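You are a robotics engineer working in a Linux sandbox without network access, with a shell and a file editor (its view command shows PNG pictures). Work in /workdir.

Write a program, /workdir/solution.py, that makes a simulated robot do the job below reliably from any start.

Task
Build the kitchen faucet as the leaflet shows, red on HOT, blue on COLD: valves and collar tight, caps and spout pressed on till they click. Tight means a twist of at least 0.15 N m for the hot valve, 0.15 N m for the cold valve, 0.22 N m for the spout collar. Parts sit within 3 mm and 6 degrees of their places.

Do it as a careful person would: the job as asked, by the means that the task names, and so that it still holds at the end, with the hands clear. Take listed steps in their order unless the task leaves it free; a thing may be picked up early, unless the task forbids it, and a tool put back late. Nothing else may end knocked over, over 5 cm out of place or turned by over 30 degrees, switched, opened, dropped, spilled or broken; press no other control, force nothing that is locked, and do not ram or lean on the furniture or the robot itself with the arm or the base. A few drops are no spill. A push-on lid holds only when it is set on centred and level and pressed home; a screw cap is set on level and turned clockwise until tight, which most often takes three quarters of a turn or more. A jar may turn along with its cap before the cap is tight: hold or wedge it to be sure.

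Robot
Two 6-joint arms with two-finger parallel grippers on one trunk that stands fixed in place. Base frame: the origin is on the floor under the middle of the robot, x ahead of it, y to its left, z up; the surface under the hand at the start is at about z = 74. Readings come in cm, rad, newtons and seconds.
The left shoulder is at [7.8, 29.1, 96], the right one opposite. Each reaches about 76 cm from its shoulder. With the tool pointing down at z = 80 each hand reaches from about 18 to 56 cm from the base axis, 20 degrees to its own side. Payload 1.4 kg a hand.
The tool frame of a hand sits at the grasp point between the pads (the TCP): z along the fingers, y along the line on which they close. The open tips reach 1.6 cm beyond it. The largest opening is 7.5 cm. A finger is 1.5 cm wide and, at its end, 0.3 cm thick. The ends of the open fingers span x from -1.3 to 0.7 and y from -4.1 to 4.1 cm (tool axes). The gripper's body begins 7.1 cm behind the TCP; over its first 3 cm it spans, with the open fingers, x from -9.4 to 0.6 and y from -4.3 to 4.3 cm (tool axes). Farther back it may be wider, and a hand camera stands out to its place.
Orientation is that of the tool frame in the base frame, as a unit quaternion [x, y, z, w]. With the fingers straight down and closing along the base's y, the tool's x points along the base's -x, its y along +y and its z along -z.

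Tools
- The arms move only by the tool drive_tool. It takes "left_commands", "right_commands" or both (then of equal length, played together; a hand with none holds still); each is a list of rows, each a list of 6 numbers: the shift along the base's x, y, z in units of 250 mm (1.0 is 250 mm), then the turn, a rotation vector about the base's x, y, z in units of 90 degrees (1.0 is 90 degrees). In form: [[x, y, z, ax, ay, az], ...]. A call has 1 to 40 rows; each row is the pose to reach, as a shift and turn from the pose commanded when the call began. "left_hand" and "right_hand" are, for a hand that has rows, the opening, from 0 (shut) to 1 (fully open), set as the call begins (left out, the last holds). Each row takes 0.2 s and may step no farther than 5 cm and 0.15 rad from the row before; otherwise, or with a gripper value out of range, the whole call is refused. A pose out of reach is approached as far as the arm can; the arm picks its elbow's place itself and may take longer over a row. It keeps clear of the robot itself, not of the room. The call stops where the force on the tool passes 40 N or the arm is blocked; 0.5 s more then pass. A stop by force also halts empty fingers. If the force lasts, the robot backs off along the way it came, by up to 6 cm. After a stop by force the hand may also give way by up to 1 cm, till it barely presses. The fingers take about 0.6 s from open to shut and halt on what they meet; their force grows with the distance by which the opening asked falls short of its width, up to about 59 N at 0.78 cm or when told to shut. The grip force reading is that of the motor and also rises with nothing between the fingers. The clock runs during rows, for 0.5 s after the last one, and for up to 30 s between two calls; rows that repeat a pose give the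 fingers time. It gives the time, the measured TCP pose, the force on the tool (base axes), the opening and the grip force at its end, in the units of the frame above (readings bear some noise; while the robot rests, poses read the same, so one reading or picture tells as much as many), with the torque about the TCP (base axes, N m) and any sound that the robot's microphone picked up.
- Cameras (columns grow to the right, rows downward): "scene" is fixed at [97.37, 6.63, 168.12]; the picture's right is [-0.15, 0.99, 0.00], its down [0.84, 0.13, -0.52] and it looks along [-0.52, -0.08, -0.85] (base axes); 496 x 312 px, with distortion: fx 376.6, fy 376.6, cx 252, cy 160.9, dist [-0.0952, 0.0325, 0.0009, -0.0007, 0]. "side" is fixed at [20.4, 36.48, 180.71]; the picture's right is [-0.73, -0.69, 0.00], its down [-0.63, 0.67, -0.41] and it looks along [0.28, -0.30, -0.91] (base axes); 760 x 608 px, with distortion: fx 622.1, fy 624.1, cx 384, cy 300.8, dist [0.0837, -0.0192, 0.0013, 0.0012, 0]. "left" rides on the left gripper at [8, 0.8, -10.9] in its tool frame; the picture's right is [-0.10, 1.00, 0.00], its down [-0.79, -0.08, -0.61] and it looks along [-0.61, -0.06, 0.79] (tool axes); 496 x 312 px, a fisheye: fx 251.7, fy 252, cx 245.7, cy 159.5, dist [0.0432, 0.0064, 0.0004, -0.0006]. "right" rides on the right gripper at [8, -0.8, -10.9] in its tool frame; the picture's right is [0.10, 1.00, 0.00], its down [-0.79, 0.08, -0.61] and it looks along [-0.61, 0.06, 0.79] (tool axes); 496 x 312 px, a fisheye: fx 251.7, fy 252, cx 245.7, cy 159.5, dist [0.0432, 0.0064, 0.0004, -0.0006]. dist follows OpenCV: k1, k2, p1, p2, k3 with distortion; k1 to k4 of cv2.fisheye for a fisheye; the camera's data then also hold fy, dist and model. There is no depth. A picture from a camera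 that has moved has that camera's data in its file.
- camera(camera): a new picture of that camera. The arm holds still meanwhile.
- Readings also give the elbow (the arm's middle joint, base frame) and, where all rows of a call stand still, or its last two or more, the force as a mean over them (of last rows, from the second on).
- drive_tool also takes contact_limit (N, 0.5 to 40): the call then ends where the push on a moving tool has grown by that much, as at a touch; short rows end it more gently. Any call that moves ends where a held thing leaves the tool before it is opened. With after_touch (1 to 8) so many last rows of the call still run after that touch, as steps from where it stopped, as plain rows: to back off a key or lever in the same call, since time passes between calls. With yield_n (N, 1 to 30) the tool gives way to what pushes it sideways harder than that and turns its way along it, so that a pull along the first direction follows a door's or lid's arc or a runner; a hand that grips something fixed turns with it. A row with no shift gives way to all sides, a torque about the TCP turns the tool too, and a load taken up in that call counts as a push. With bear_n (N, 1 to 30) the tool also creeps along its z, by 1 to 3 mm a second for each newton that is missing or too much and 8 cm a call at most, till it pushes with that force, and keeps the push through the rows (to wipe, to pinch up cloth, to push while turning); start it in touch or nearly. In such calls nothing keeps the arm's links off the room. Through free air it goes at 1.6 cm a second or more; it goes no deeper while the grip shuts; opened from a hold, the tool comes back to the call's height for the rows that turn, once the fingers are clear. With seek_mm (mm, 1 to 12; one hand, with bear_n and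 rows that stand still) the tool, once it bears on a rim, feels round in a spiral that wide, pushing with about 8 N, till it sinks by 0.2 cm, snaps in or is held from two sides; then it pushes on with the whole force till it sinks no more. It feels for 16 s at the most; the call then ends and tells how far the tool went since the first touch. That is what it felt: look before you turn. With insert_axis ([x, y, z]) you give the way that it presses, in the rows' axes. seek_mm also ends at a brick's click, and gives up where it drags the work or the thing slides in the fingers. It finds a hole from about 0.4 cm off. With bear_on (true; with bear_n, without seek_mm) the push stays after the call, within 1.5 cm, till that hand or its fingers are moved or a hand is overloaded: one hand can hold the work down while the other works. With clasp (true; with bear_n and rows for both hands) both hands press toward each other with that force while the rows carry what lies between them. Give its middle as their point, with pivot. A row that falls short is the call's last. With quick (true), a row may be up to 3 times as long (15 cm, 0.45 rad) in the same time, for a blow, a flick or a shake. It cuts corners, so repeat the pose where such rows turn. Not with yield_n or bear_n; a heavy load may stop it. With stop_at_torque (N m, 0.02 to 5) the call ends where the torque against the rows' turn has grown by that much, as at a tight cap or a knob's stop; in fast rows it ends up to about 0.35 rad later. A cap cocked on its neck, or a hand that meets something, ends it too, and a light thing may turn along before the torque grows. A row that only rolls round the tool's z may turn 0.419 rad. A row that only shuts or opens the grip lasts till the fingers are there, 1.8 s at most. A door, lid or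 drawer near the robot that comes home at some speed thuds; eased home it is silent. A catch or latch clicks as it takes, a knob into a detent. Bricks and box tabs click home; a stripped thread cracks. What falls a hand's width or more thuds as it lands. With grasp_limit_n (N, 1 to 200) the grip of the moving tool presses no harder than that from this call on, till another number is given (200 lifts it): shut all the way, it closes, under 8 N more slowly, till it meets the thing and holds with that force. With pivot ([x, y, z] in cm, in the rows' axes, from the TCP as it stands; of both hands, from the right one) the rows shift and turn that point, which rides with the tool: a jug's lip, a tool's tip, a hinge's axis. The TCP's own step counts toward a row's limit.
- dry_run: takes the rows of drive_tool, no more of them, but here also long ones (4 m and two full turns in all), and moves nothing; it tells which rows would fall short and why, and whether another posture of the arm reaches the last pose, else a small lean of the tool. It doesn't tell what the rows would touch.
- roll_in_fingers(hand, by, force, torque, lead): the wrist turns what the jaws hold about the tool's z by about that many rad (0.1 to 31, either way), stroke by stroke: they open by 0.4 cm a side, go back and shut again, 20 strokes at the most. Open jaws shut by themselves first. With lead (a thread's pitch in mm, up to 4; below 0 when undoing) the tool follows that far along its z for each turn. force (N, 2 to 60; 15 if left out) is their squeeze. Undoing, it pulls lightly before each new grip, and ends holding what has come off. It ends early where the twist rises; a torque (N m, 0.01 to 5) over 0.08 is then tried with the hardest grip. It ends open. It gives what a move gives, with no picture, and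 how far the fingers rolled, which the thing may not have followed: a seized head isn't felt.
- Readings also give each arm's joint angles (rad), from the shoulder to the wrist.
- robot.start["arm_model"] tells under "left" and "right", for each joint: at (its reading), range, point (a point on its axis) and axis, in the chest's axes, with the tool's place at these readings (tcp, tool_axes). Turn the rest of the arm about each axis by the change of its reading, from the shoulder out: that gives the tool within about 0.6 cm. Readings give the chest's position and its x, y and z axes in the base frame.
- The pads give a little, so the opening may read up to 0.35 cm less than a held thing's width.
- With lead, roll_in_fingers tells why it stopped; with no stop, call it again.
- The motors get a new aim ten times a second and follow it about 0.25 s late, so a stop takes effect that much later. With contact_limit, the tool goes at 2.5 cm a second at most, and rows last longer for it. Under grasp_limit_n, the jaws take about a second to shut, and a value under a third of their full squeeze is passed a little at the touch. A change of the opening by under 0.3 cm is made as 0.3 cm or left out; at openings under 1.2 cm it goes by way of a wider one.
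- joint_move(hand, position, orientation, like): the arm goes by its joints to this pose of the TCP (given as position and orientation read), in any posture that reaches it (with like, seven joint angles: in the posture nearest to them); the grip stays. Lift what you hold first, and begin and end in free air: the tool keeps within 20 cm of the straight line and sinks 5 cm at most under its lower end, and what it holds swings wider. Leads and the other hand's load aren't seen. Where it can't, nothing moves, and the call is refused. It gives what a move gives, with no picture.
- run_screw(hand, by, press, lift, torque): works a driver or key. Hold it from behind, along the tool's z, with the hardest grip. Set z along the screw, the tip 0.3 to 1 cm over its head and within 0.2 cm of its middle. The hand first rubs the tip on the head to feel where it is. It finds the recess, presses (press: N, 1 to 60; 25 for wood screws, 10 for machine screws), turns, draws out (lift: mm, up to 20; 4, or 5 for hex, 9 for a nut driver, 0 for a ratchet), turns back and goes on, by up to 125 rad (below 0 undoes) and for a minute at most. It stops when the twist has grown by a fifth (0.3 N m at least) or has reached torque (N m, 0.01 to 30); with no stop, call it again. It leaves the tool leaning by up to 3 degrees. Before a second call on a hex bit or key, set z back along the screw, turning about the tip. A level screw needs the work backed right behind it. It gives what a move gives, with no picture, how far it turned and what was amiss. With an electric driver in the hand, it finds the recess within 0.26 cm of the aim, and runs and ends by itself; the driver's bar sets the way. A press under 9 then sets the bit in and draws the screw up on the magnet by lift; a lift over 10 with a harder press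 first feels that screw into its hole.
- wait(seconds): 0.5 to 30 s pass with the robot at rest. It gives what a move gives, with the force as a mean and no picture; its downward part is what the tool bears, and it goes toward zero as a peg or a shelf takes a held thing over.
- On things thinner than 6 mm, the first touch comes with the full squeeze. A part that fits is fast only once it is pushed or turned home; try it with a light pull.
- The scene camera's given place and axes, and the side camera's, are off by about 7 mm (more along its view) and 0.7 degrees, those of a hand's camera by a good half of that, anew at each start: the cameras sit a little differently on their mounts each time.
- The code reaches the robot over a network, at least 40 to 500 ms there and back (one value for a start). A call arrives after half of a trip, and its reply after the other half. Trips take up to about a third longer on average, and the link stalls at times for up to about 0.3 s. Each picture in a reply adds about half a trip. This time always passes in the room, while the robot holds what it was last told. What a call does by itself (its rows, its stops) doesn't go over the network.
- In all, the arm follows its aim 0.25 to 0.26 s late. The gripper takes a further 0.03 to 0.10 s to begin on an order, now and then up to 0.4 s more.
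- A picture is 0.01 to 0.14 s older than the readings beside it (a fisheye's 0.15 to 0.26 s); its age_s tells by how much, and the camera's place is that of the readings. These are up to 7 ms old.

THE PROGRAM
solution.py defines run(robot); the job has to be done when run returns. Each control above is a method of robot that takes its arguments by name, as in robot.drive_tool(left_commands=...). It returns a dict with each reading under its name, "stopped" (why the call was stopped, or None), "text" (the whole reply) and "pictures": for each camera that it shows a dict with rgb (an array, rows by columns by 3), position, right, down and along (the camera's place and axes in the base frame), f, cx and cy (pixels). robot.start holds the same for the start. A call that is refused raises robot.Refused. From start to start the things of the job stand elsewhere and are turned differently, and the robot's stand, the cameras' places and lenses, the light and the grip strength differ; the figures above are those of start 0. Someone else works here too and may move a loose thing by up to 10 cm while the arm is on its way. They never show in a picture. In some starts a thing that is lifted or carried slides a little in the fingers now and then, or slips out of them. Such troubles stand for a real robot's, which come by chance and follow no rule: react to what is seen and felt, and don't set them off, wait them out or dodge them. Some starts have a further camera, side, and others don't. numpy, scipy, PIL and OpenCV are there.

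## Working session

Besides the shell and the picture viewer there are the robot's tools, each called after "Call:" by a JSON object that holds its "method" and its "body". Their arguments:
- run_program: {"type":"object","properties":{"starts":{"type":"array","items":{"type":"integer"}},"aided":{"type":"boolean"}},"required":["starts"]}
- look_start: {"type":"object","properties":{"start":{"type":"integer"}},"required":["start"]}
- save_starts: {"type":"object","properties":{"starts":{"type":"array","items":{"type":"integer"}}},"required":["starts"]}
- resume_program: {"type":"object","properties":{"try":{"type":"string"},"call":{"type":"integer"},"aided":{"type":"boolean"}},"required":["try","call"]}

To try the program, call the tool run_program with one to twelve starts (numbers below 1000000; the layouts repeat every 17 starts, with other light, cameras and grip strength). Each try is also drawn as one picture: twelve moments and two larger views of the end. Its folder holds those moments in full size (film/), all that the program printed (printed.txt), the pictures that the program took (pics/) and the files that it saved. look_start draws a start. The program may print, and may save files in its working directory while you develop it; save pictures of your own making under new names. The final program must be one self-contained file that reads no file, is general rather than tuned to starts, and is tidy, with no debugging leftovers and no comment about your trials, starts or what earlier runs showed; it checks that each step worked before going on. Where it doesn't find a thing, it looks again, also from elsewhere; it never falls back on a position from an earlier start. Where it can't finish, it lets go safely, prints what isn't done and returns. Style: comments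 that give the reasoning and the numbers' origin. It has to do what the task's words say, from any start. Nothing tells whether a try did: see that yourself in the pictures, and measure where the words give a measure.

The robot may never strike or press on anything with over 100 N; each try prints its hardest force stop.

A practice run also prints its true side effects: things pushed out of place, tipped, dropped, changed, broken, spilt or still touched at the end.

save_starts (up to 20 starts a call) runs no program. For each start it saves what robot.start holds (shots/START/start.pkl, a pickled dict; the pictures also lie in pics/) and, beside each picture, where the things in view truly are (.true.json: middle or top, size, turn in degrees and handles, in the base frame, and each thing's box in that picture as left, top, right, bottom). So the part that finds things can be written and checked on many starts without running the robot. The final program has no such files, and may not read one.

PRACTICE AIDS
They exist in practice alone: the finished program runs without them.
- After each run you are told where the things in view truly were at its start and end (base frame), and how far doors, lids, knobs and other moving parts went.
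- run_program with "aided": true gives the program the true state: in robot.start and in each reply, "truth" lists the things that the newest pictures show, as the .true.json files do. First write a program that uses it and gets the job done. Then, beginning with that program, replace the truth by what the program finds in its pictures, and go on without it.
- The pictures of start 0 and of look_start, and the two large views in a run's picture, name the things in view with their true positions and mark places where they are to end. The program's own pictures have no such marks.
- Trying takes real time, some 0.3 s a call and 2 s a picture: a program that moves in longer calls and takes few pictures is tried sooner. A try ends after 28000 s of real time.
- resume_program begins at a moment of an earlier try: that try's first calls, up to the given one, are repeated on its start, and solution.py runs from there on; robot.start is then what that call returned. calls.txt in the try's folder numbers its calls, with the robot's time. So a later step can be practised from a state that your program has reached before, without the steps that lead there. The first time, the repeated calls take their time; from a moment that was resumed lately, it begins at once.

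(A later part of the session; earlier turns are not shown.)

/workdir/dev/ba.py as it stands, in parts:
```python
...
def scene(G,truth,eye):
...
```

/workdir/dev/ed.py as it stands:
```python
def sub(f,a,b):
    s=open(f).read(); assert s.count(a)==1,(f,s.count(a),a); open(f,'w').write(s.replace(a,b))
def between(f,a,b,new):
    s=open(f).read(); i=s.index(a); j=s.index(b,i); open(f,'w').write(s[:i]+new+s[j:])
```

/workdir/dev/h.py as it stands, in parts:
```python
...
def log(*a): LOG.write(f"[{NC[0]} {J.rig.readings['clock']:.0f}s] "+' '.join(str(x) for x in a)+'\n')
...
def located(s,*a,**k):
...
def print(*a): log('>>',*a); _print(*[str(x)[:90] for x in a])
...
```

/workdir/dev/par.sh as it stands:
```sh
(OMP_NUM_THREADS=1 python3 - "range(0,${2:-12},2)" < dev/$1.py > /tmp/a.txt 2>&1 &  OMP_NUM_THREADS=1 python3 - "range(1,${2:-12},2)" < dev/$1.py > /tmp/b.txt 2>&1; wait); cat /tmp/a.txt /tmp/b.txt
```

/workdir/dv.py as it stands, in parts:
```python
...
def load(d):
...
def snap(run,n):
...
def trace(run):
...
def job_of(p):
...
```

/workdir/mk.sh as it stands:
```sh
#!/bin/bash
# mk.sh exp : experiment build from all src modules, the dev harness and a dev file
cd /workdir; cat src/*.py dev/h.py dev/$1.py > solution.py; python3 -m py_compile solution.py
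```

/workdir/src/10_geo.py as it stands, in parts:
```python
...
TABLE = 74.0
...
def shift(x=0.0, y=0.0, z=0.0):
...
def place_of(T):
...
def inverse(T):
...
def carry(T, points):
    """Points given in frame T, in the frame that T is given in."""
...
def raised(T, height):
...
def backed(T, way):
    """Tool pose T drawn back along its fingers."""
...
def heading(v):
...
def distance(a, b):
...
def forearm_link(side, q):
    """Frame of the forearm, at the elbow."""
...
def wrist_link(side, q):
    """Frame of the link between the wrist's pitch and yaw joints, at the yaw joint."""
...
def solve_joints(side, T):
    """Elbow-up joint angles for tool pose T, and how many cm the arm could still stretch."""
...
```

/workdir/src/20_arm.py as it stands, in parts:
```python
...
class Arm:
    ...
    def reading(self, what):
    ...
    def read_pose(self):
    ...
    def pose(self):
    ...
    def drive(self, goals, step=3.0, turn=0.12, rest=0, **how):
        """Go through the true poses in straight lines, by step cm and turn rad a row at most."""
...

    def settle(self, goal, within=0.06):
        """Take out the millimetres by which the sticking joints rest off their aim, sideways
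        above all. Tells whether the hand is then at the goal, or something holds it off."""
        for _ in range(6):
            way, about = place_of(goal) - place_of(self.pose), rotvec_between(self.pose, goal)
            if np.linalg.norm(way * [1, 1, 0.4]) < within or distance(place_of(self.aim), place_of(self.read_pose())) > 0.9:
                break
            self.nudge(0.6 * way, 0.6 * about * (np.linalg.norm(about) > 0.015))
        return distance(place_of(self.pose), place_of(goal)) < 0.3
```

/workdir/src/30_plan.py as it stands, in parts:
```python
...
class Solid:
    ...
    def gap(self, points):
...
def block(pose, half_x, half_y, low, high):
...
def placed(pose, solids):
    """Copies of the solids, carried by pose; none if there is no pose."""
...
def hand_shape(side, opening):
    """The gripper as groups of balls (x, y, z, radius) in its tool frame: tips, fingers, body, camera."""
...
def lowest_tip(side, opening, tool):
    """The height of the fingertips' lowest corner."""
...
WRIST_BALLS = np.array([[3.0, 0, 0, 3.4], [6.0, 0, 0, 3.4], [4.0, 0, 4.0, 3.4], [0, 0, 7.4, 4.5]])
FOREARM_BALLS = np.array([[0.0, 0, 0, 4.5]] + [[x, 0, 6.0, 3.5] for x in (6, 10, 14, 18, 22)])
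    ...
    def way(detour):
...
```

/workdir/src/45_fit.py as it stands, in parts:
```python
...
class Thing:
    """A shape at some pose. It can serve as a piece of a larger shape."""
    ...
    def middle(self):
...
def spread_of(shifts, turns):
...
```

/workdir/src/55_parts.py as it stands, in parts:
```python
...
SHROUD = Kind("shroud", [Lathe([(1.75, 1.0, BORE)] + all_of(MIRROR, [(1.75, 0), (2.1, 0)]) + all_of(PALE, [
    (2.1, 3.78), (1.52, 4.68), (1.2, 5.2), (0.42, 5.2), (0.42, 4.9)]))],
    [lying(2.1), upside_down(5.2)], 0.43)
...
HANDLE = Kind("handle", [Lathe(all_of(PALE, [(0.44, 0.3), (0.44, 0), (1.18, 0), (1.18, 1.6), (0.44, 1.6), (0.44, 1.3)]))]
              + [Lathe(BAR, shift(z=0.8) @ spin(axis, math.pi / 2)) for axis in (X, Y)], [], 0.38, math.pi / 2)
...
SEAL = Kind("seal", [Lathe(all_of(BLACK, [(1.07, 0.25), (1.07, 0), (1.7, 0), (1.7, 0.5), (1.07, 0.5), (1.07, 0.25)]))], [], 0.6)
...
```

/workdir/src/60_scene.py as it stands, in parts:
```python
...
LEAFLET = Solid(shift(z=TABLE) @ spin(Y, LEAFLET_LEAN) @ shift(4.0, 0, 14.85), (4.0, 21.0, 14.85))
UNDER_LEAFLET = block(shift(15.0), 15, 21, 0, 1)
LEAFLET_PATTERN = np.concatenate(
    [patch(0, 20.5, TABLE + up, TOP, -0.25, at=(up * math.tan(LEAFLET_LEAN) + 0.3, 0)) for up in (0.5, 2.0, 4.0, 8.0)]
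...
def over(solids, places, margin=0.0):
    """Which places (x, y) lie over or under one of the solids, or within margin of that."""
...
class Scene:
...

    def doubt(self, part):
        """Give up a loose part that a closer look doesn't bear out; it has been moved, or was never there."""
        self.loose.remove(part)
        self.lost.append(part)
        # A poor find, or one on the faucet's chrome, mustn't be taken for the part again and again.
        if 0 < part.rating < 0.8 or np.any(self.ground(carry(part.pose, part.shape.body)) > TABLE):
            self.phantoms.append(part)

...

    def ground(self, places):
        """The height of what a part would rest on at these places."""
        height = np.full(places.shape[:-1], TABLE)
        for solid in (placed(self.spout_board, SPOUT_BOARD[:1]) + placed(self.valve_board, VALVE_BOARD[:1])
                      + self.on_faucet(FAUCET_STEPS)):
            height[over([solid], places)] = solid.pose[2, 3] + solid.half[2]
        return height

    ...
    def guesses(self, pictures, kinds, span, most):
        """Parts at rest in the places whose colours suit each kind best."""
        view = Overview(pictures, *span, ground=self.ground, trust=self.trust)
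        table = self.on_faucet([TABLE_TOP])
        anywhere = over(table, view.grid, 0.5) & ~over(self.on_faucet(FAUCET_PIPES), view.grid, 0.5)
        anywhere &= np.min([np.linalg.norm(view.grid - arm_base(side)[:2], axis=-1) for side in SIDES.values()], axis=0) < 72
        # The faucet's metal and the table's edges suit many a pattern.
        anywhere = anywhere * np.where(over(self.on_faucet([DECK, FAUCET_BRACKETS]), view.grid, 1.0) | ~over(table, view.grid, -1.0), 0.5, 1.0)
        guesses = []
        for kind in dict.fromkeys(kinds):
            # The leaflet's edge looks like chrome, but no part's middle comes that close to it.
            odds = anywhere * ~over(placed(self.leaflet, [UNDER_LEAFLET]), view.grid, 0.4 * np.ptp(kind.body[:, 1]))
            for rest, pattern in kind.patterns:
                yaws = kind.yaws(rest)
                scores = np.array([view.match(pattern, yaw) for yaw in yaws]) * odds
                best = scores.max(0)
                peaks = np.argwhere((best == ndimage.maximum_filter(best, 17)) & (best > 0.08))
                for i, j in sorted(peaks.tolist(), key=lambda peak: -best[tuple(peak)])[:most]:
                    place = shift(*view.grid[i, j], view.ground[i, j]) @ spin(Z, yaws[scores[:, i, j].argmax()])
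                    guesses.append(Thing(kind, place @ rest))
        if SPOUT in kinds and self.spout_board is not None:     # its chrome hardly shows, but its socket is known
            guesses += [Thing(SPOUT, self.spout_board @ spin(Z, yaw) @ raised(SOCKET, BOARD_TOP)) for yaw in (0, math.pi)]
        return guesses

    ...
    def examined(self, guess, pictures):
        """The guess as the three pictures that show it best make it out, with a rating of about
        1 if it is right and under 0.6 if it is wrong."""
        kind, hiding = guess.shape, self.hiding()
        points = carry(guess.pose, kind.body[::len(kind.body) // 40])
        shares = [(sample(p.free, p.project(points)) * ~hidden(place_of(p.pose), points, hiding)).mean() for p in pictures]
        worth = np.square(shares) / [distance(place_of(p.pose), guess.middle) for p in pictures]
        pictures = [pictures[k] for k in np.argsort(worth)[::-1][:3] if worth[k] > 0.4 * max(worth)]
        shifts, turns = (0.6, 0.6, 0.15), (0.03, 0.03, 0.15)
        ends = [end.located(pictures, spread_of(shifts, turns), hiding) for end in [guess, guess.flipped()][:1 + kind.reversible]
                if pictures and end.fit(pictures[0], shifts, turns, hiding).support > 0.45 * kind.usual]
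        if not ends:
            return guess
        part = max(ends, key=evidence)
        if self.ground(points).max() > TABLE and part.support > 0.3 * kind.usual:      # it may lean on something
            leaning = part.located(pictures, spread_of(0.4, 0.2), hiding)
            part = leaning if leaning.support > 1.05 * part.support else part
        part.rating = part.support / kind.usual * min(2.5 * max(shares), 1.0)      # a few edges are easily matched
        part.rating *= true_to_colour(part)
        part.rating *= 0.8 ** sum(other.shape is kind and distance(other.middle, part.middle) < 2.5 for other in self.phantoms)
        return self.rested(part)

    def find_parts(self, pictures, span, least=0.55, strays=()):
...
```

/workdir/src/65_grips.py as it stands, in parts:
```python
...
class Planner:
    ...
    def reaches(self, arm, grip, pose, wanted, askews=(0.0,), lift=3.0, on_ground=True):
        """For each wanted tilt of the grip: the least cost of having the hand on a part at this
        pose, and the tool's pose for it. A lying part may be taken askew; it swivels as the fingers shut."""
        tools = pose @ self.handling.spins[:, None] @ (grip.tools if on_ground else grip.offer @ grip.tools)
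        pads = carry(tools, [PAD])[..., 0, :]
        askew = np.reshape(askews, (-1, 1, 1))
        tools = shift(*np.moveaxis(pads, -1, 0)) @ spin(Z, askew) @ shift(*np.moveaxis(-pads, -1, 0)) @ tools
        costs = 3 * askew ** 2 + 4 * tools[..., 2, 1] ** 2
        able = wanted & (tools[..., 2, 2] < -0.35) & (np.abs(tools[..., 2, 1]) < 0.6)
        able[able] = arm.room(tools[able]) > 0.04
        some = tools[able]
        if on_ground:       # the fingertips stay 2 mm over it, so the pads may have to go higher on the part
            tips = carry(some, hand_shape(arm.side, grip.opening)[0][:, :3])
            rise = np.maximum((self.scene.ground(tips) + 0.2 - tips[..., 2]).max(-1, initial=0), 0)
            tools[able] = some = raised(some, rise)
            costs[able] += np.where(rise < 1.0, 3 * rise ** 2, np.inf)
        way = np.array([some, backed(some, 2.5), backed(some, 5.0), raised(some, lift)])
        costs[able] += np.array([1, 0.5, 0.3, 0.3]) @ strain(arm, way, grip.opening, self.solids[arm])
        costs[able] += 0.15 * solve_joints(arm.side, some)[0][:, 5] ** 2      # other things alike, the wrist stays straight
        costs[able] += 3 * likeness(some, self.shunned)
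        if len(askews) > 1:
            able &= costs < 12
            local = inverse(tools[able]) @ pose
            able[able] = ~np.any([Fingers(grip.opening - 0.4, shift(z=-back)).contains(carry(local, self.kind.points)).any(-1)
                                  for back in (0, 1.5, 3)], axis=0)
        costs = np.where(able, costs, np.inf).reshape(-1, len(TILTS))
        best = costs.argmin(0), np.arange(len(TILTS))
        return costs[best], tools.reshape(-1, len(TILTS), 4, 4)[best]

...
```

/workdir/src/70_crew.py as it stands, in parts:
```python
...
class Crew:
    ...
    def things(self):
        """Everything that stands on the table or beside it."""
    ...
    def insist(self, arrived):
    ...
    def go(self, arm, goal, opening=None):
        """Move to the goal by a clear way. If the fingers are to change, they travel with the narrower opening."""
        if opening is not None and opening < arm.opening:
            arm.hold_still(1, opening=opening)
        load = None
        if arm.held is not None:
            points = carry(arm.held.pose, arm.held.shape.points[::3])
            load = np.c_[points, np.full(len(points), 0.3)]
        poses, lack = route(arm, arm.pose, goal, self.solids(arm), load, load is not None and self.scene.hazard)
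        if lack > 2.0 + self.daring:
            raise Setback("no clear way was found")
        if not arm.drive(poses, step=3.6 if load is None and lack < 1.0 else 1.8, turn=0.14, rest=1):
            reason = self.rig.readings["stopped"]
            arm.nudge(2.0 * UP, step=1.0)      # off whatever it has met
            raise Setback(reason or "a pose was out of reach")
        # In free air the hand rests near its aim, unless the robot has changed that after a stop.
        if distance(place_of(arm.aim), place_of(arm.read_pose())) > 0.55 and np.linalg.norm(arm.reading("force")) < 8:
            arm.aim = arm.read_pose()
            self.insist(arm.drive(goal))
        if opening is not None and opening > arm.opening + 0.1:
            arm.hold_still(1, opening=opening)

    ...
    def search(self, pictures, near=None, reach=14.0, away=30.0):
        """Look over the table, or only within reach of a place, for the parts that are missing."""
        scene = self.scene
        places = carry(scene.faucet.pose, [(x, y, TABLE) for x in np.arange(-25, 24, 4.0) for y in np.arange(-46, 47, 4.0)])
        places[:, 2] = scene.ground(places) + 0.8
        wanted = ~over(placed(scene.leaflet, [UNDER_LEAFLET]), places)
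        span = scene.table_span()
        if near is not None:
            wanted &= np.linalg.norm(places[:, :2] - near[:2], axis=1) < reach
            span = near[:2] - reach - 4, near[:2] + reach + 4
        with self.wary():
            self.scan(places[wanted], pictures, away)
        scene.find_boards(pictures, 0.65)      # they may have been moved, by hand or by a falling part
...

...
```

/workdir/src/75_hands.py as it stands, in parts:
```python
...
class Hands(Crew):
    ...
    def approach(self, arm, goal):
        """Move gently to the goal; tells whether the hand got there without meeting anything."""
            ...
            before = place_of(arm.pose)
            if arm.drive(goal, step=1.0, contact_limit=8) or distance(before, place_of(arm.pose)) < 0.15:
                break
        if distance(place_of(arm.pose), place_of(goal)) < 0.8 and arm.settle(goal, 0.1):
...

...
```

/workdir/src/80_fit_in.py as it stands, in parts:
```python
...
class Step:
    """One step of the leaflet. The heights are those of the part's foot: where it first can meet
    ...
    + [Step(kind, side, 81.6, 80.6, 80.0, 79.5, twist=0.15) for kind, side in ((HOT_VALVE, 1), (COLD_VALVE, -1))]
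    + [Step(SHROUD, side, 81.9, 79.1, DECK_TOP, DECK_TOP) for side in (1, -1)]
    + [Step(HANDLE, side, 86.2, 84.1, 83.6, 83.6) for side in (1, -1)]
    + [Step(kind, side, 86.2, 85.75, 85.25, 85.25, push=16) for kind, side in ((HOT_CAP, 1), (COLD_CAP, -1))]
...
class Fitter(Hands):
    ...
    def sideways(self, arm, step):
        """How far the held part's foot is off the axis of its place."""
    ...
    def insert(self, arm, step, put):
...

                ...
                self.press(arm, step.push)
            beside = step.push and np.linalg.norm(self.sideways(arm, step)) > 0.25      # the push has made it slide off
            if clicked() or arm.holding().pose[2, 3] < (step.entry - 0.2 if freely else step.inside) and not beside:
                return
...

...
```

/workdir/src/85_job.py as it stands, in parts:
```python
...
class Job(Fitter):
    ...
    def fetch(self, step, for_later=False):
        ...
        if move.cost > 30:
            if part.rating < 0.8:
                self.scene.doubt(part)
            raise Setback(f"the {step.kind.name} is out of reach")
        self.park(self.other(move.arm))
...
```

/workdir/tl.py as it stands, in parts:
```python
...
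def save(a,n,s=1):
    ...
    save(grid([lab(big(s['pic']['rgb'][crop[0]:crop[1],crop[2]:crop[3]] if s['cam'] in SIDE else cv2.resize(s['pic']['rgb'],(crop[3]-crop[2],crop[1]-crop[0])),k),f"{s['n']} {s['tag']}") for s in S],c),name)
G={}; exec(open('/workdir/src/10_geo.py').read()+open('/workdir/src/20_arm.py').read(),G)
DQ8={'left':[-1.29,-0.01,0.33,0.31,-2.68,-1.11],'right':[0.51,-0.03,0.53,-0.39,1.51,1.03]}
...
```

```bash
cd /workdir; sed -n 1,110p src/30_plan.py; ls runs/035_start93/film | head -20; sed -n 580,586p runs/035_start93/calls.txt | cut -c1-300
```

```text
# ------------------------------------------------------------------ keeping clear

class Solid:
    """A box, or a cylinder round its z, given by the pose of its middle and its half sizes."""

    def __init__(self, pose, half, is_round=False):
        self.pose, self.half, self.is_round = pose, np.array(half, float), is_round

    def beyond(self, points):
        """How far the points lie outside along each of its axes."""
        x, y, z = np.abs(self.pose[:3, :3].T @ points.reshape(-1, 3).T - (place_of(self.pose) @ self.pose[:3, :3])[:, None])
        x, y = (np.sqrt(x * x + y * y), 0 * y) if self.is_round else (x, y)
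        return [(way - half).reshape(points.shape[:-1]) for way, half in zip((x, y, z), self.half)]

    def gap(self, points):
        x, y, z = self.beyond(points)
        return np.sqrt(sum(np.maximum(way, 0) ** 2 for way in (x, y, z))) + np.minimum(np.maximum(np.maximum(x, y), z), 0)

    def contains(self, points):
        x, y, z = self.beyond(points)
        return (x < -0.05) & (y < -0.05) & (z < -0.05)

    def edges(self, eye, spacing):
        return np.zeros((0, 12))


def block(pose, half_x, half_y, low, high):
    return Solid(pose @ shift(z=(low + high) / 2), (half_x, half_y, (high - low) / 2))


def drum(pose, radius, low, high):
    return Solid(pose @ shift(z=(low + high) / 2), (radius, radius, (high - low) / 2), True)


def placed(pose, solids):
    """Copies of the solids, carried by pose; none if there is no pose."""
    return [] if pose is None else [Solid(pose @ solid.pose, solid.half, solid.is_round) for solid in solids]


# The shelf that the arms stand on, their shoulders and the mast between them, as the cameras
# show them, with the centimetre or two that the robot keeps away from them.
PLATFORM = block(shift(3.5), 13.6, 45.5, 78.7, 87.6)
TRUNK = [PLATFORM, block(shift(3.5), 14.6, 45.5, 86.5, 88.5), drum(shift(-5.5), 6.0, 86.0, 200.0)] + [
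    drum(shift(6.0, 30.0 * side), 6.0, 86.0, 104.0) for side in (-1, 1)]

# A finger is a triangular plate, as the hand's own camera shows it. Rows: tool z, x of its far
# edge, and how far its inner and its outer face lie beyond the pad (cm).
FINGER = np.array([[1.57, -0.41, 0.0, 0.27], [0.6, -1.26, 0.0, 0.45], [-0.45, -2.23, 0.04, 0.65],
                   [-1.2, -2.93, 0.09, 0.79], [-2.7, -4.33, 0.2, 1.44], [-4.5, -7.5, 0.3, 2.22],
                   [-5.3, -10.0, 0.3, 2.42], [-6.2, -10.0, 0.3, 2.43]])
FINGER_NEAR_EDGE = 0.67
TIP = FINGER[0, 0]


def hand_shape(side, opening):
    """The gripper as groups of balls (x, y, z, radius) in its tool frame: tips, fingers, body, camera."""
    rows = []
    for z, far, _, thick in FINGER:
        across = np.linspace(far, FINGER_NEAR_EDGE, 2 + int(-far / 1.6))
        rows.append([(x, sign * (opening / 2 + thick), z, 0) for x in across for sign in (-1, 1)]
                    + [(x, sign * opening / 2, z, 0) for x in across[[0, -1]] for sign in (-1, 1)])
    body = [(x, y, -8.3, 1.3) for x in np.linspace(-8.4, -0.6, 5) for y in (-3.1, -1, 1, 3.1)]
    body += [(x, y * opening, -5.3, 0) for x in (-10, 0.6) for y in (-0.25, 0, 0.25)]      # the racks between the fingers
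    motor = [(-4.4, 0, z, 3.0) for z in (-11, -14, -17, -20)]
    camera = [(x, 0.4 * side, -12, 0.6) for x in (0, 2, 4, 6)] + [(8.7, 0.8 * side, -11.8, 1.7)]
    return [np.array(group, float) for group in (rows[0], rows[1], sum(rows[2:5], []), sum(rows[5:], body), motor, camera)]


def lowest_tip(side, opening, tool):
    """The height of the fingertips' lowest corner."""
    return carry(tool, hand_shape(side, opening)[0][:, :3])[:, 2].min()


WRIST_BALLS = np.array([[3.0, 0, 0, 3.4], [6.0, 0, 0, 3.4], [4.0, 0, 4.0, 3.4], [0, 0, 7.4, 4.5]])
FOREARM_BALLS = np.array([[0.0, 0, 0, 4.5]] + [[x, 0, 6.0, 3.5] for x in (6, 10, 14, 18, 22)])


def arm_solids(arm, tool):
    """An arm at this tool pose as an obstacle, with the 2 cm that the robot keeps between its arms."""
    side, q = arm.side, solve_joints(arm.side, tool)[0]
    links = [block(tool @ shift(-3.0), 6.0, 6.5, -7.0, 3.0), block(tool @ shift(0.5), 12.0, 6.3, -15.0, -5.0),
             drum(tool @ shift(-4.4), 5.0, -25.0, -7.0), block(wrist_link(side, q) @ shift(2.5), 9.0, 5.5, -5.5, 13.0),
             block(forearm_link(side, q) @ shift(11.0), 17.0, 5.5, -2.0, 11.5), block(upper_link(side, q), 6.5, 6.5, 0.0, UPPER_ARM)]
    return [Solid(link.pose, link.half + arm.rig.berth, link.is_round) for link in links]


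def gaps(arm, poses, opening, solids, load=None):
    """Least distance, up to 3 cm, of the arm and its load (balls in the tool frame) to each solid, at each pose.

    The fingers' ends are meant to come close to things, so their distances count severalfold."""
    q = solve_joints(arm.side, poses)[0]
    groups = [(poses, balls, scale) for balls, scale in zip(hand_shape(arm.side, opening), (3.5, 2, 1, 1, 1, 1))]
    groups += [(wrist_link(arm.side, q), WRIST_BALLS, 1), (forearm_link(arm.side, q), FOREARM_BALLS, 1)]
    groups += [] if load is None else [(poses, load, 1)]
    result = np.full((len(poses), len(solids)), 3.0)
    for frames, balls, scale in groups:
        middle = balls[:, :3].mean(0)
        size = (np.linalg.norm(balls[:, :3] - middle, axis=1) + balls[:, 3]).max()
        middles = carry(frames, [middle])[:, 0]
        for k, solid in enumerate(solids):
            near = solid.gap(middles) < size + 3 / scale
            if near.any():
                gap = (solid.gap(carry(frames[near], balls[:, :3])) - balls[:, 3]).min(1)
                result[near, k] = np.minimum(result[near, k], gap * scale)
    return result


def strain(arm, poses, opening, solids, margin=1.2):
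00_0s.png
01_46s.png
02_99s.png
03_198s.png
04_326s.png
05_509s.png
06_831s.png
07_1024s.png
08_1269s.png
09_1564s.png
10_1928s.png
11_2353s.png
580 966.2 s drive_tool
581 967.4 s wait
582 967.5 s camera
583 970.1 s drive_tool
584 971.3 s drive_tool
585 972.2 s drive_tool
586 973.6 s drive_tool
```

```bash
cd /workdir && python3 - <<'E'
from dv import *
for run,ns in (('035_start93',(584,598,613)),('032_start76',None)):
  T=trace(run); p=snap(run,60)
  for t in T:
    if (ns and t['n'] in ns) or (not ns and t['ctx']=='approach' and not t['ok'] and 715<t['n']<760):
        a=p.A[t['arm']]; G=np.concatenate(hand_shape(a.side,t['w'])); P=carry(t['true'],G[:,:3])
        m=(P[:,2]>78)&(P[:,2]<89); k=np.argmin(np.where(m,P[:,0]-G[:,3],99))
        print(run,t['n'],t['w'],'min x',(P[k,0]-G[k,3]).round(2),'at',P[k],'local',G[k],'read frame',carry(t['read'],G[k,:3]),'tool z',t['true'][:3,2],'tips z',lowest_tip(a.side,t['w'],t['true']).round(2))
E
python3 - <<'E'
from PIL import Image
im=Image.open('/workdir/runs/035_start93/film/07_1024s.png'); print(im.size); im.save('/workdir/v/s.png')
E
```

```text
035_start93 584 7.49 min x 20.99 at [20.99 -5.05 78.11] local [ 0.67  4.54 -1.2   0.  ] read frame [20.71 -5.64 77.41] tool z [-0.48 -0.13 -0.87] tips z 75.13
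035_start93 598 7.49 min x 20.58 at [20.58 -5.32 78.17] local [ 0.67  4.54 -1.2   0.  ] read frame [20.28 -5.9  77.47] tool z [-0.49 -0.13 -0.86] tips z 75.24
035_start93 613 0.0 min x 19.81 at [21.11 -3.48 87.66] local [-6.45 -3.1  -8.3   1.3 ] read frame [20.78 -4.35 87.28] tool z [-0.43 -0.6  -0.67] tips z 75.25
032_start76 719 7.5 min x 20.83 at [20.83 -5.27 78.23] local [ 0.67  4.54 -1.2   0.  ] read frame [20.66 -5.83 77.57] tool z [-0.48 -0.12 -0.87] tips z 75.26
032_start76 720 7.5 min x 20.75 at [20.75 -5.34 78.24] local [ 0.67  4.54 -1.2   0.  ] read frame [20.58 -5.9  77.58] tool z [-0.48 -0.12 -0.87] tips z 75.29
032_start76 734 7.5 min x 20.78 at [20.78 -5.29 78.23] local [ 0.67  4.54 -1.2   0.  ] read frame [20.61 -5.86 77.57] tool z [-0.48 -0.13 -0.87] tips z 75.27
032_start76 735 7.5 min x 20.71 at [20.71 -5.34 78.32] local [ 0.67  4.54 -1.2   0.  ] read frame [20.54 -5.91 77.66] tool z [-0.48 -0.13 -0.87] tips z 75.35
032_start76 749 7.5 min x 20.76 at [20.76 -5.24 78.25] local [ 0.67  4.54 -1.2   0.  ] read frame [20.59 -5.8  77.59] tool z [-0.49 -0.13 -0.86] tips z 75.32
032_start76 750 7.5 min x 20.71 at [20.71 -5.26 78.23] local [ 0.67  4.54 -1.2   0.  ] read frame [20.55 -5.83 77.57] tool z [-0.49 -0.13 -0.86] tips z 75.3
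(640, 400)
```

View /workdir/v/s.png

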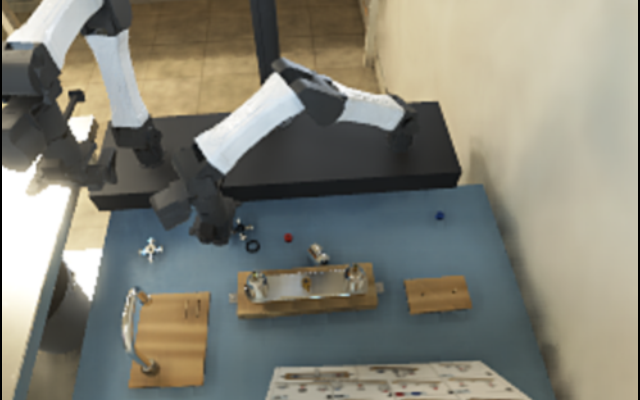

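```bash
cd /workdir && sed -n 110,130p src/30_plan.py; python3 - <<'E'
from dv import *
for run,ns,sn in (('035_start93',(584,598,613),94),('032_start76',(720,735,750),None)):
  T=trace(run)
  if sn is None:
      sn=[n for n in range(60,140) if os.path.exists(f'runs/{run}/snap{n:04d}.pkl') and pickle.load(open(f'runs/{run}/snap{n:04d}.pkl','rb'))['call']<720][-1]
  p=snap(run,sn); j=job_of(p)
  for t in T:
    if t['n'] in ns:
        a=p.A[t['arm']]; sol=j.things()+[block(np.eye(4),200,200,0,TABLE)]
        G=np.concatenate(hand_shape(a.side,t['w'])); P=carry(t['true'],G[:,:3]); out=[]
        for s in sol:
            g=s.gap(P)-G[:,3]; k=g.argmin()
            if g[k]<1.6: out.append(f"{g[k]:.2f} solid@{place_of(s.pose).round(1)} local {G[k,:3].round(1)}")
        q=solve_joints(a.side,t['true'])[0]
        for fr,B in ((wrist_link(a.side,q),WRIST_BALLS),(forearm_link(a.side,q),FOREARM_BALLS)):
            for s in sol:
                g=s.gap(carry(fr,B[:,:3]))-B[:,3]
                if g.min()<2.5: out.append(f"link {g.min():.2f} solid@{place_of(s.pose).round(1)}")
        print(run,t['n'],*out,sep='\n   ')
E
```

```text
def strain(arm, poses, opening, solids, margin=1.2):
    """What speaks against each pose: 0 if all is margin away, some units if tight, infinite if out of reach."""
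    room = arm.room(poses)
    cost = np.full(room.shape, np.inf)
    able = room > 0.04
    gap = gaps(arm, poses[able], opening, solids)
    cost[able] = ((np.maximum(margin - gap, 0) ** 2).sum(1) + 20 * np.maximum(0.3 - gap, 0).sum(1)
                  + 10 * np.maximum(0.3 - room[able], 0) ** 2)
    return cost


def detours(arm, start, goal, laden):
    """Lists of poses that a way from start to goal may pass, the plainest first."""
    def lifted(T, height, reach=99):
        out = place_of(T)[:2] - arm_base(arm.side)[:2]
        return shift(*-unit(out) * max(0.0, np.linalg.norm(out) - reach), max(0.0, height - T[2, 3])) @ T

    # Up, across and down; where that isn't enough, the arm is drawn in and the hand drawn back as well.
    for back, reach, height in itertools.product((0.0, 6.0), (99, 40, 28), (0, 81, 85, 89, 93, 98, 104, 112)):
        first, last = backed(start, back), backed(goal, back)
        yield [first, lifted(first, height, reach), lifted(last, height, reach), last]
035_start93
   584
   -0.43 solid@[38.   5.3 75.5] local [-10.   -1.9  -5.3]
   0.88 solid@[38.   5.3 77.7] local [-8.4 -1.  -8.3]
   0.74 solid@[21.  -9.8 75.1] local [ 0.7 -3.7  1.6]
   1.13 solid@[ 0.  0. 37.] local [-0.4 -4.   1.6]
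   link 0.96 solid@[38.1 -4.8 84.7]
   link 1.89 solid@[38.1 -4.8 81. ]
035_start93
   598
   0.05 solid@[38.   5.3 75.5] local [-10.   -1.9  -5.3]
   1.21 solid@[38.   5.3 77.7] local [-8.4 -1.  -8.3]
   0.76 solid@[21.  -9.8 75.1] local [-0.4  3.7  1.6]
   1.24 solid@[ 0.  0. 37.] local [-0.4  4.   1.6]
   link 1.40 solid@[38.1 -4.8 84.7]
   link 2.09 solid@[38.1 -4.8 81. ]
035_start93
   613
   1.51 solid@[ 3.5  0.  87.5] local [-8.4 -3.1 -8.3]
   0.35 solid@[21.  -9.8 75.1] local [-0.4  0.3  1.6]
   1.25 solid@[ 0.  0. 37.] local [0.7 0.3 1.6]
032_start76
   720
   -0.08 solid@[38.1  5.2 75.5] local [-10.   -1.9  -5.3]
   1.20 solid@[38.1  5.2 77.7] local [-8.4 -1.  -8.3]
   0.81 solid@[ 20.9 -10.   75.1] local [ 0.7 -3.8  1.6]
   1.29 solid@[ 0.  0. 37.] local [-0.4 -4.   1.6]
   link 1.55 solid@[38.1 -4.9 84.7]
   link 2.26 solid@[38.1 -4.9 81. ]
032_start76
   735
   -0.11 solid@[38.1  5.2 75.5] local [-10.   -1.9  -5.3]
   1.22 solid@[38.1  5.2 77.7] local [-8.4 -1.  -8.3]
   0.82 solid@[ 20.9 -10.   75.1] local [ 0.7 -3.8  1.6]
   1.35 solid@[ 0.  0. 37.] local [-0.4 -4.   1.6]
   link 1.39 solid@[38.1 -4.9 84.7]
   link 2.22 solid@[38.1 -4.9 81. ]
032_start76
   750
   -0.09 solid@[38.1  5.2 75.5] local [-10.   -1.9  -5.3]
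   1.16 solid@[38.1  5.2 77.7] local [-8.4 -1.  -8.3]
   0.76 solid@[ 20.9 -10.   75.1] local [ 0.7 -3.8  1.6]
   1.30 solid@[ 0.  0. 37.] local [-0.4  4.   1.6]
   link 1.24 solid@[38.1 -4.9 84.7]
   link 2.06 solid@[38.1 -4.9 81. ]
```

```bash
cd /workdir && python3 - <<'E'
exec(open('dev/ed.py').read())
sub('src/60_scene.py','''            leaning = part.located(pictures, spread_of(0.4, 0.2), hiding)
            part = leaning if leaning.support > 1.05 * part.support else part
''','''            leaning = part.located(pictures, spread_of(0.4, 0.2), hiding)
            body = carry(leaning.pose, kind.points)
            sunk = (self.ground(body) - body[:, 2]).max()
            if sunk > 0.15:      # pictures from one side say little about its distance
                leaning = Thing(kind, raised(leaning.pose, sunk)).located(pictures, spread_of((0.6, 0.6, 0.1), 0.1), hiding)
            part = leaning if leaning.support > 1.05 * part.support else part
''')
sub('src/60_scene.py','''UNDER_LEAFLET = block(shift(15.0), 15, 21, 0, 1)
''','''UNDER_LEAFLET = [block(shift(15.0), 15, 21, 0, 1), block(shift(18.0), 12, 23, 0, 1)]      # with its struts
''')
sub('src/60_scene.py','placed(self.leaflet, [UNDER_LEAFLET])','placed(self.leaflet, UNDER_LEAFLET)')
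sub('src/70_crew.py','placed(scene.leaflet, [UNDER_LEAFLET])','placed(scene.leaflet, UNDER_LEAFLET)')
sub('src/65_grips.py','''        way = np.array([some, backed(some, 2.5), backed(some, 5.0), raised(some, lift)])
        costs[able] += np.array([1, 0.5, 0.3, 0.3]) @ strain''','''        way = np.array([some, backed(some, 1.2), backed(some, 2.5), backed(some, 5.0), raised(some, lift)])
        costs[able] += np.array([0.8, 0.4, 0.3, 0.3, 0.3]) @ strain''')
sub('src/20_arm.py','''    def settle(self, goal''','''    def catch_up(self, goal, **how):
        """In free air the hand rests near its aim. If it doesn't, as after a stop, it is sent the rest of the way."""
        if distance(place_of(self.aim), place_of(self.read_pose())) < 0.55 or np.linalg.norm(self.reading("force")) > 8:
            return True
        self.aim = self.read_pose()
        return self.drive(goal, **how)

    def settle(self, goal''')
between('src/70_crew.py','        # In free air the hand rests near its aim','        if opening is not None and opening > arm.opening','''        self.insist(arm.catch_up(goal))
''')
sub('src/75_hands.py','''            if arm.drive(goal, step=1.0, contact_limit=8) or distance(before, place_of(arm.pose)) < 0.15:
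''','''            arrived = arm.drive(goal, step=1.0, contact_limit=8) and arm.catch_up(goal, contact_limit=8)
            if arrived or distance(before, place_of(arm.pose)) < 0.15:
''')
sub('src/80_fit_in.py','Step(SHROUD, side, 81.9, 79.1,','Step(SHROUD, side, 81.9, 79.8,')
sub('src/80_fit_in.py','Step(HANDLE, side, 86.2, 84.1,','Step(HANDLE, side, 86.2, 84.9,')
sub('src/80_fit_in.py','''            beside = step.push and np.linalg.norm(self.sideways(arm, step)) > 0.25      # the push has made it slide off
''','''            beside = np.linalg.norm(self.sideways(arm, step)) > (0.25 if step.push else 0.8)      # the push has made it slide off
''')
sub('src/85_job.py','''            if part.rating < 0.8:
                self.scene.doubt(part)
''','''            self.scene.doubt(part, faulty=True)
''')
sub('src/60_scene.py','''    def doubt(self, part):
        """Give up a loose part that a closer look doesn't bear out; it has been moved, or was never there."""''','''    def doubt(self, part, faulty=False):
        """Give up a loose part that a closer look doesn't bear out; it has been moved, or was never there."""''')
sub('src/60_scene.py','if 0 < part.rating < 0.8 or np.any','if faulty or 0 < part.rating < 0.8 or np.any')
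E
grep -h "sink .* foot" runs/03[125]_start*/log.txt | head -0; python3 - <<'E'
from dv import *
for ns in ([140,141],[143,144],[146,147]):
    P=[snap('035_start96',n) for n in ns]; S=P[0].S; q=[q for q in S.loose if q.shape is SEAL][0]
    t=[t for t in P[-1].truth if 'seal' in t['name']][0]
    for g in [Thing(SEAL,q.pose)]+S.guesses(P,[SEAL],(q.middle[:2]-6,q.middle[:2]+6),2):
        e=S.examined(g,P); print(ns,round(e.rating,2),carry(inverse(P[0].G),e.middle)-t['centre'],np.degrees(math.acos(e.pose[2,2])).round(),t['tilt'])
E
python3 - <<'E'
# sideways offsets at the end of successful sinks
import re,glob,numpy as np
for f in sorted(glob.glob('/workdir/runs/03[15]_start*/log.txt')):
    L=open(f).read().split('\n'); step=''
    for i,l in enumerate(L):
        if 'STEP' in l: step=l.split('STEP ')[1]
        m=re.search(r'sink .*foot \[(.*)\]',l)
        if m and ('check' in L[i+1]):
            x,y=map(float,m.group(1).split()); y=min(abs(y),abs(abs(y)-10.15))
            if np.hypot(x,y)>0.45: print(f[14:25],step,round(np.hypot(x,y),2),L[i+1].split('check')[1][:30])
E
```

```text
[140, 141] 1.01 [ 0.69  0.12 -0.55] 19.0 22
[140, 141] 0.0 [-0.47 -0.37 -0.7 ] 0.0 22
[140, 141] 0.0 [ 3.58  1.29 -0.7 ] 0.0 22
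[143, 144] 1.02 [ 0.96  0.24 -0.51] 20.0 22
[143, 144] 0.0 [-0.22 -0.26 -0.7 ] 0.0 22
[143, 144] 0.0 [ 4.07  1.39 -0.7 ] 0.0 22
[146, 147] 1.16 [ 0.38  0.28 -0.46] 21.0 24
[146, 147] 0.0 [ 0.01  0.07 -0.7 ] 0.0 24
035_start93 hot valve 0.54  pic 59 True rating 0.78 0.38/
035_start97 cold handle 2.23  pic 141 False rating 0.35 0.1
```

```bash
cd /workdir && python3 - <<'E'
exec(open('dev/ed.py').read())
sub('src/60_scene.py','''    def ground(self, places):
        """The height of what a part would rest on at these places."""''','''    def ground(self, places, margin=0.0):
        """The height of what a part would rest on at these places, or within margin of them."""''')
sub('src/60_scene.py','height[over([solid], places)] =','height[over([solid], places, margin)] =')
sub('src/60_scene.py','if self.ground(points).max() > TABLE and','if self.ground(points, 1.0).max() > TABLE and')
sub('src/60_scene.py','part = leaning if leaning.support > 1.05 * part.support else part','part = leaning if leaning.support > (0.95 if sunk > 0.3 else 1.05) * part.support else part')
E
python3 - <<'E'
from dv import *
for ns in ([140,141],[143,144],[146,147]):
    P=[snap('035_start96',n) for n in ns]; S=P[0].S; q=[q for q in S.loose if q.shape is SEAL][0]
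    t=[t for t in P[-1].truth if 'seal' in t['name']][0]
    print(carry(inverse(P[0].G@shift()),place_of(S.spout_board)), np.degrees(heading(S.spout_board[:,0])),[ (u['centre'],u['yaw']) for u in P[-1].truth if 'spout board' in u['name']])
    for g in [Thing(SEAL,q.pose)]+S.guesses(P,[SEAL],(q.middle[:2]-6,q.middle[:2]+6),2):
        e=S.examined(g,P); print(ns,round(e.rating,2),carry(inverse(P[0].G),e.middle)-t['centre'],np.degrees(math.acos(e.pose[2,2])).round(),t['tilt'],[round(f.support,2) for f in e.fits])
E
```

```text
[ 61.57 -27.15   0.  ] 9.0 [([61.8, -27.3, 75.6], -80.0)]
[140, 141] 1.01 [ 0.69  0.12 -0.55] 19.0 22 [np.float64(0.62), np.float64(0.63)]
[140, 141] 0.0 [-0.47 -0.37 -0.7 ] 0.0 22 []
[140, 141] 0.0 [ 3.58  1.29 -0.7 ] 0.0 22 []
[ 61.57 -27.15   0.  ] 9.0 [([61.8, -27.3, 75.6], -80.0)]
[143, 144] 0.98 [ 0.36  0.06 -0.27] 22.0 22 [np.float64(0.61), np.float64(0.61)]
[143, 144] 0.0 [-0.22 -0.26 -0.7 ] 0.0 22 []
[143, 144] 0.0 [ 4.07  1.39 -0.7 ] 0.0 22 []
[ 61.57 -27.15   0.  ] 9.0 [([61.8, -27.3, 75.6], -80.0)]
[146, 147] 1.16 [ 0.38  0.28 -0.46] 21.0 24 [np.float64(0.8), np.float64(0.63)]
[146, 147] 0.0 [ 0.01  0.07 -0.7 ] 0.0 24 []
```

```bash
cd /workdir && cp -r src src_old12 && ./mk.sh g7 && python3 -c "import ast;ast.parse(open('solution.py').read())" && sh dev/par.sh p4 17 | cut -c1-200 | tail -20
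```

```text
0: hot valve [5.6, 2.4] | hot handle [6.5, 0.9] | 
2: hot valve [8.5, 2.2, 0.0] | collar [3.4, 1.8, 0.0] | 
4: 
6: cold valve [4.9, 0.1] | 
8: <RISK hot handle 7.8> hot handle [10.9, 0.7] | 
10: cold valve [4.1, 0.3] | 
12: cold valve [5.9, 0.5] | 
14: cold valve [4.2, 1.9, 0.0] | 
16: 
1: 
3: cold valve [7.0, 2.6, 0.0] | 
5: [fwd cold cap 1.7 risk 0.1] 
7: cold valve [4.3, 2.0] | 
9: hot valve [4.0, 1.8, 0.0] | hot handle [4.6, 0.7] | 
11: cold valve [6.1, 0.2] | 
13: hot valve [5.2, 2.0] | cold valve [4.6, 1.7, 0.0] | 
15: cold valve [4.3, 0.0] | 
```

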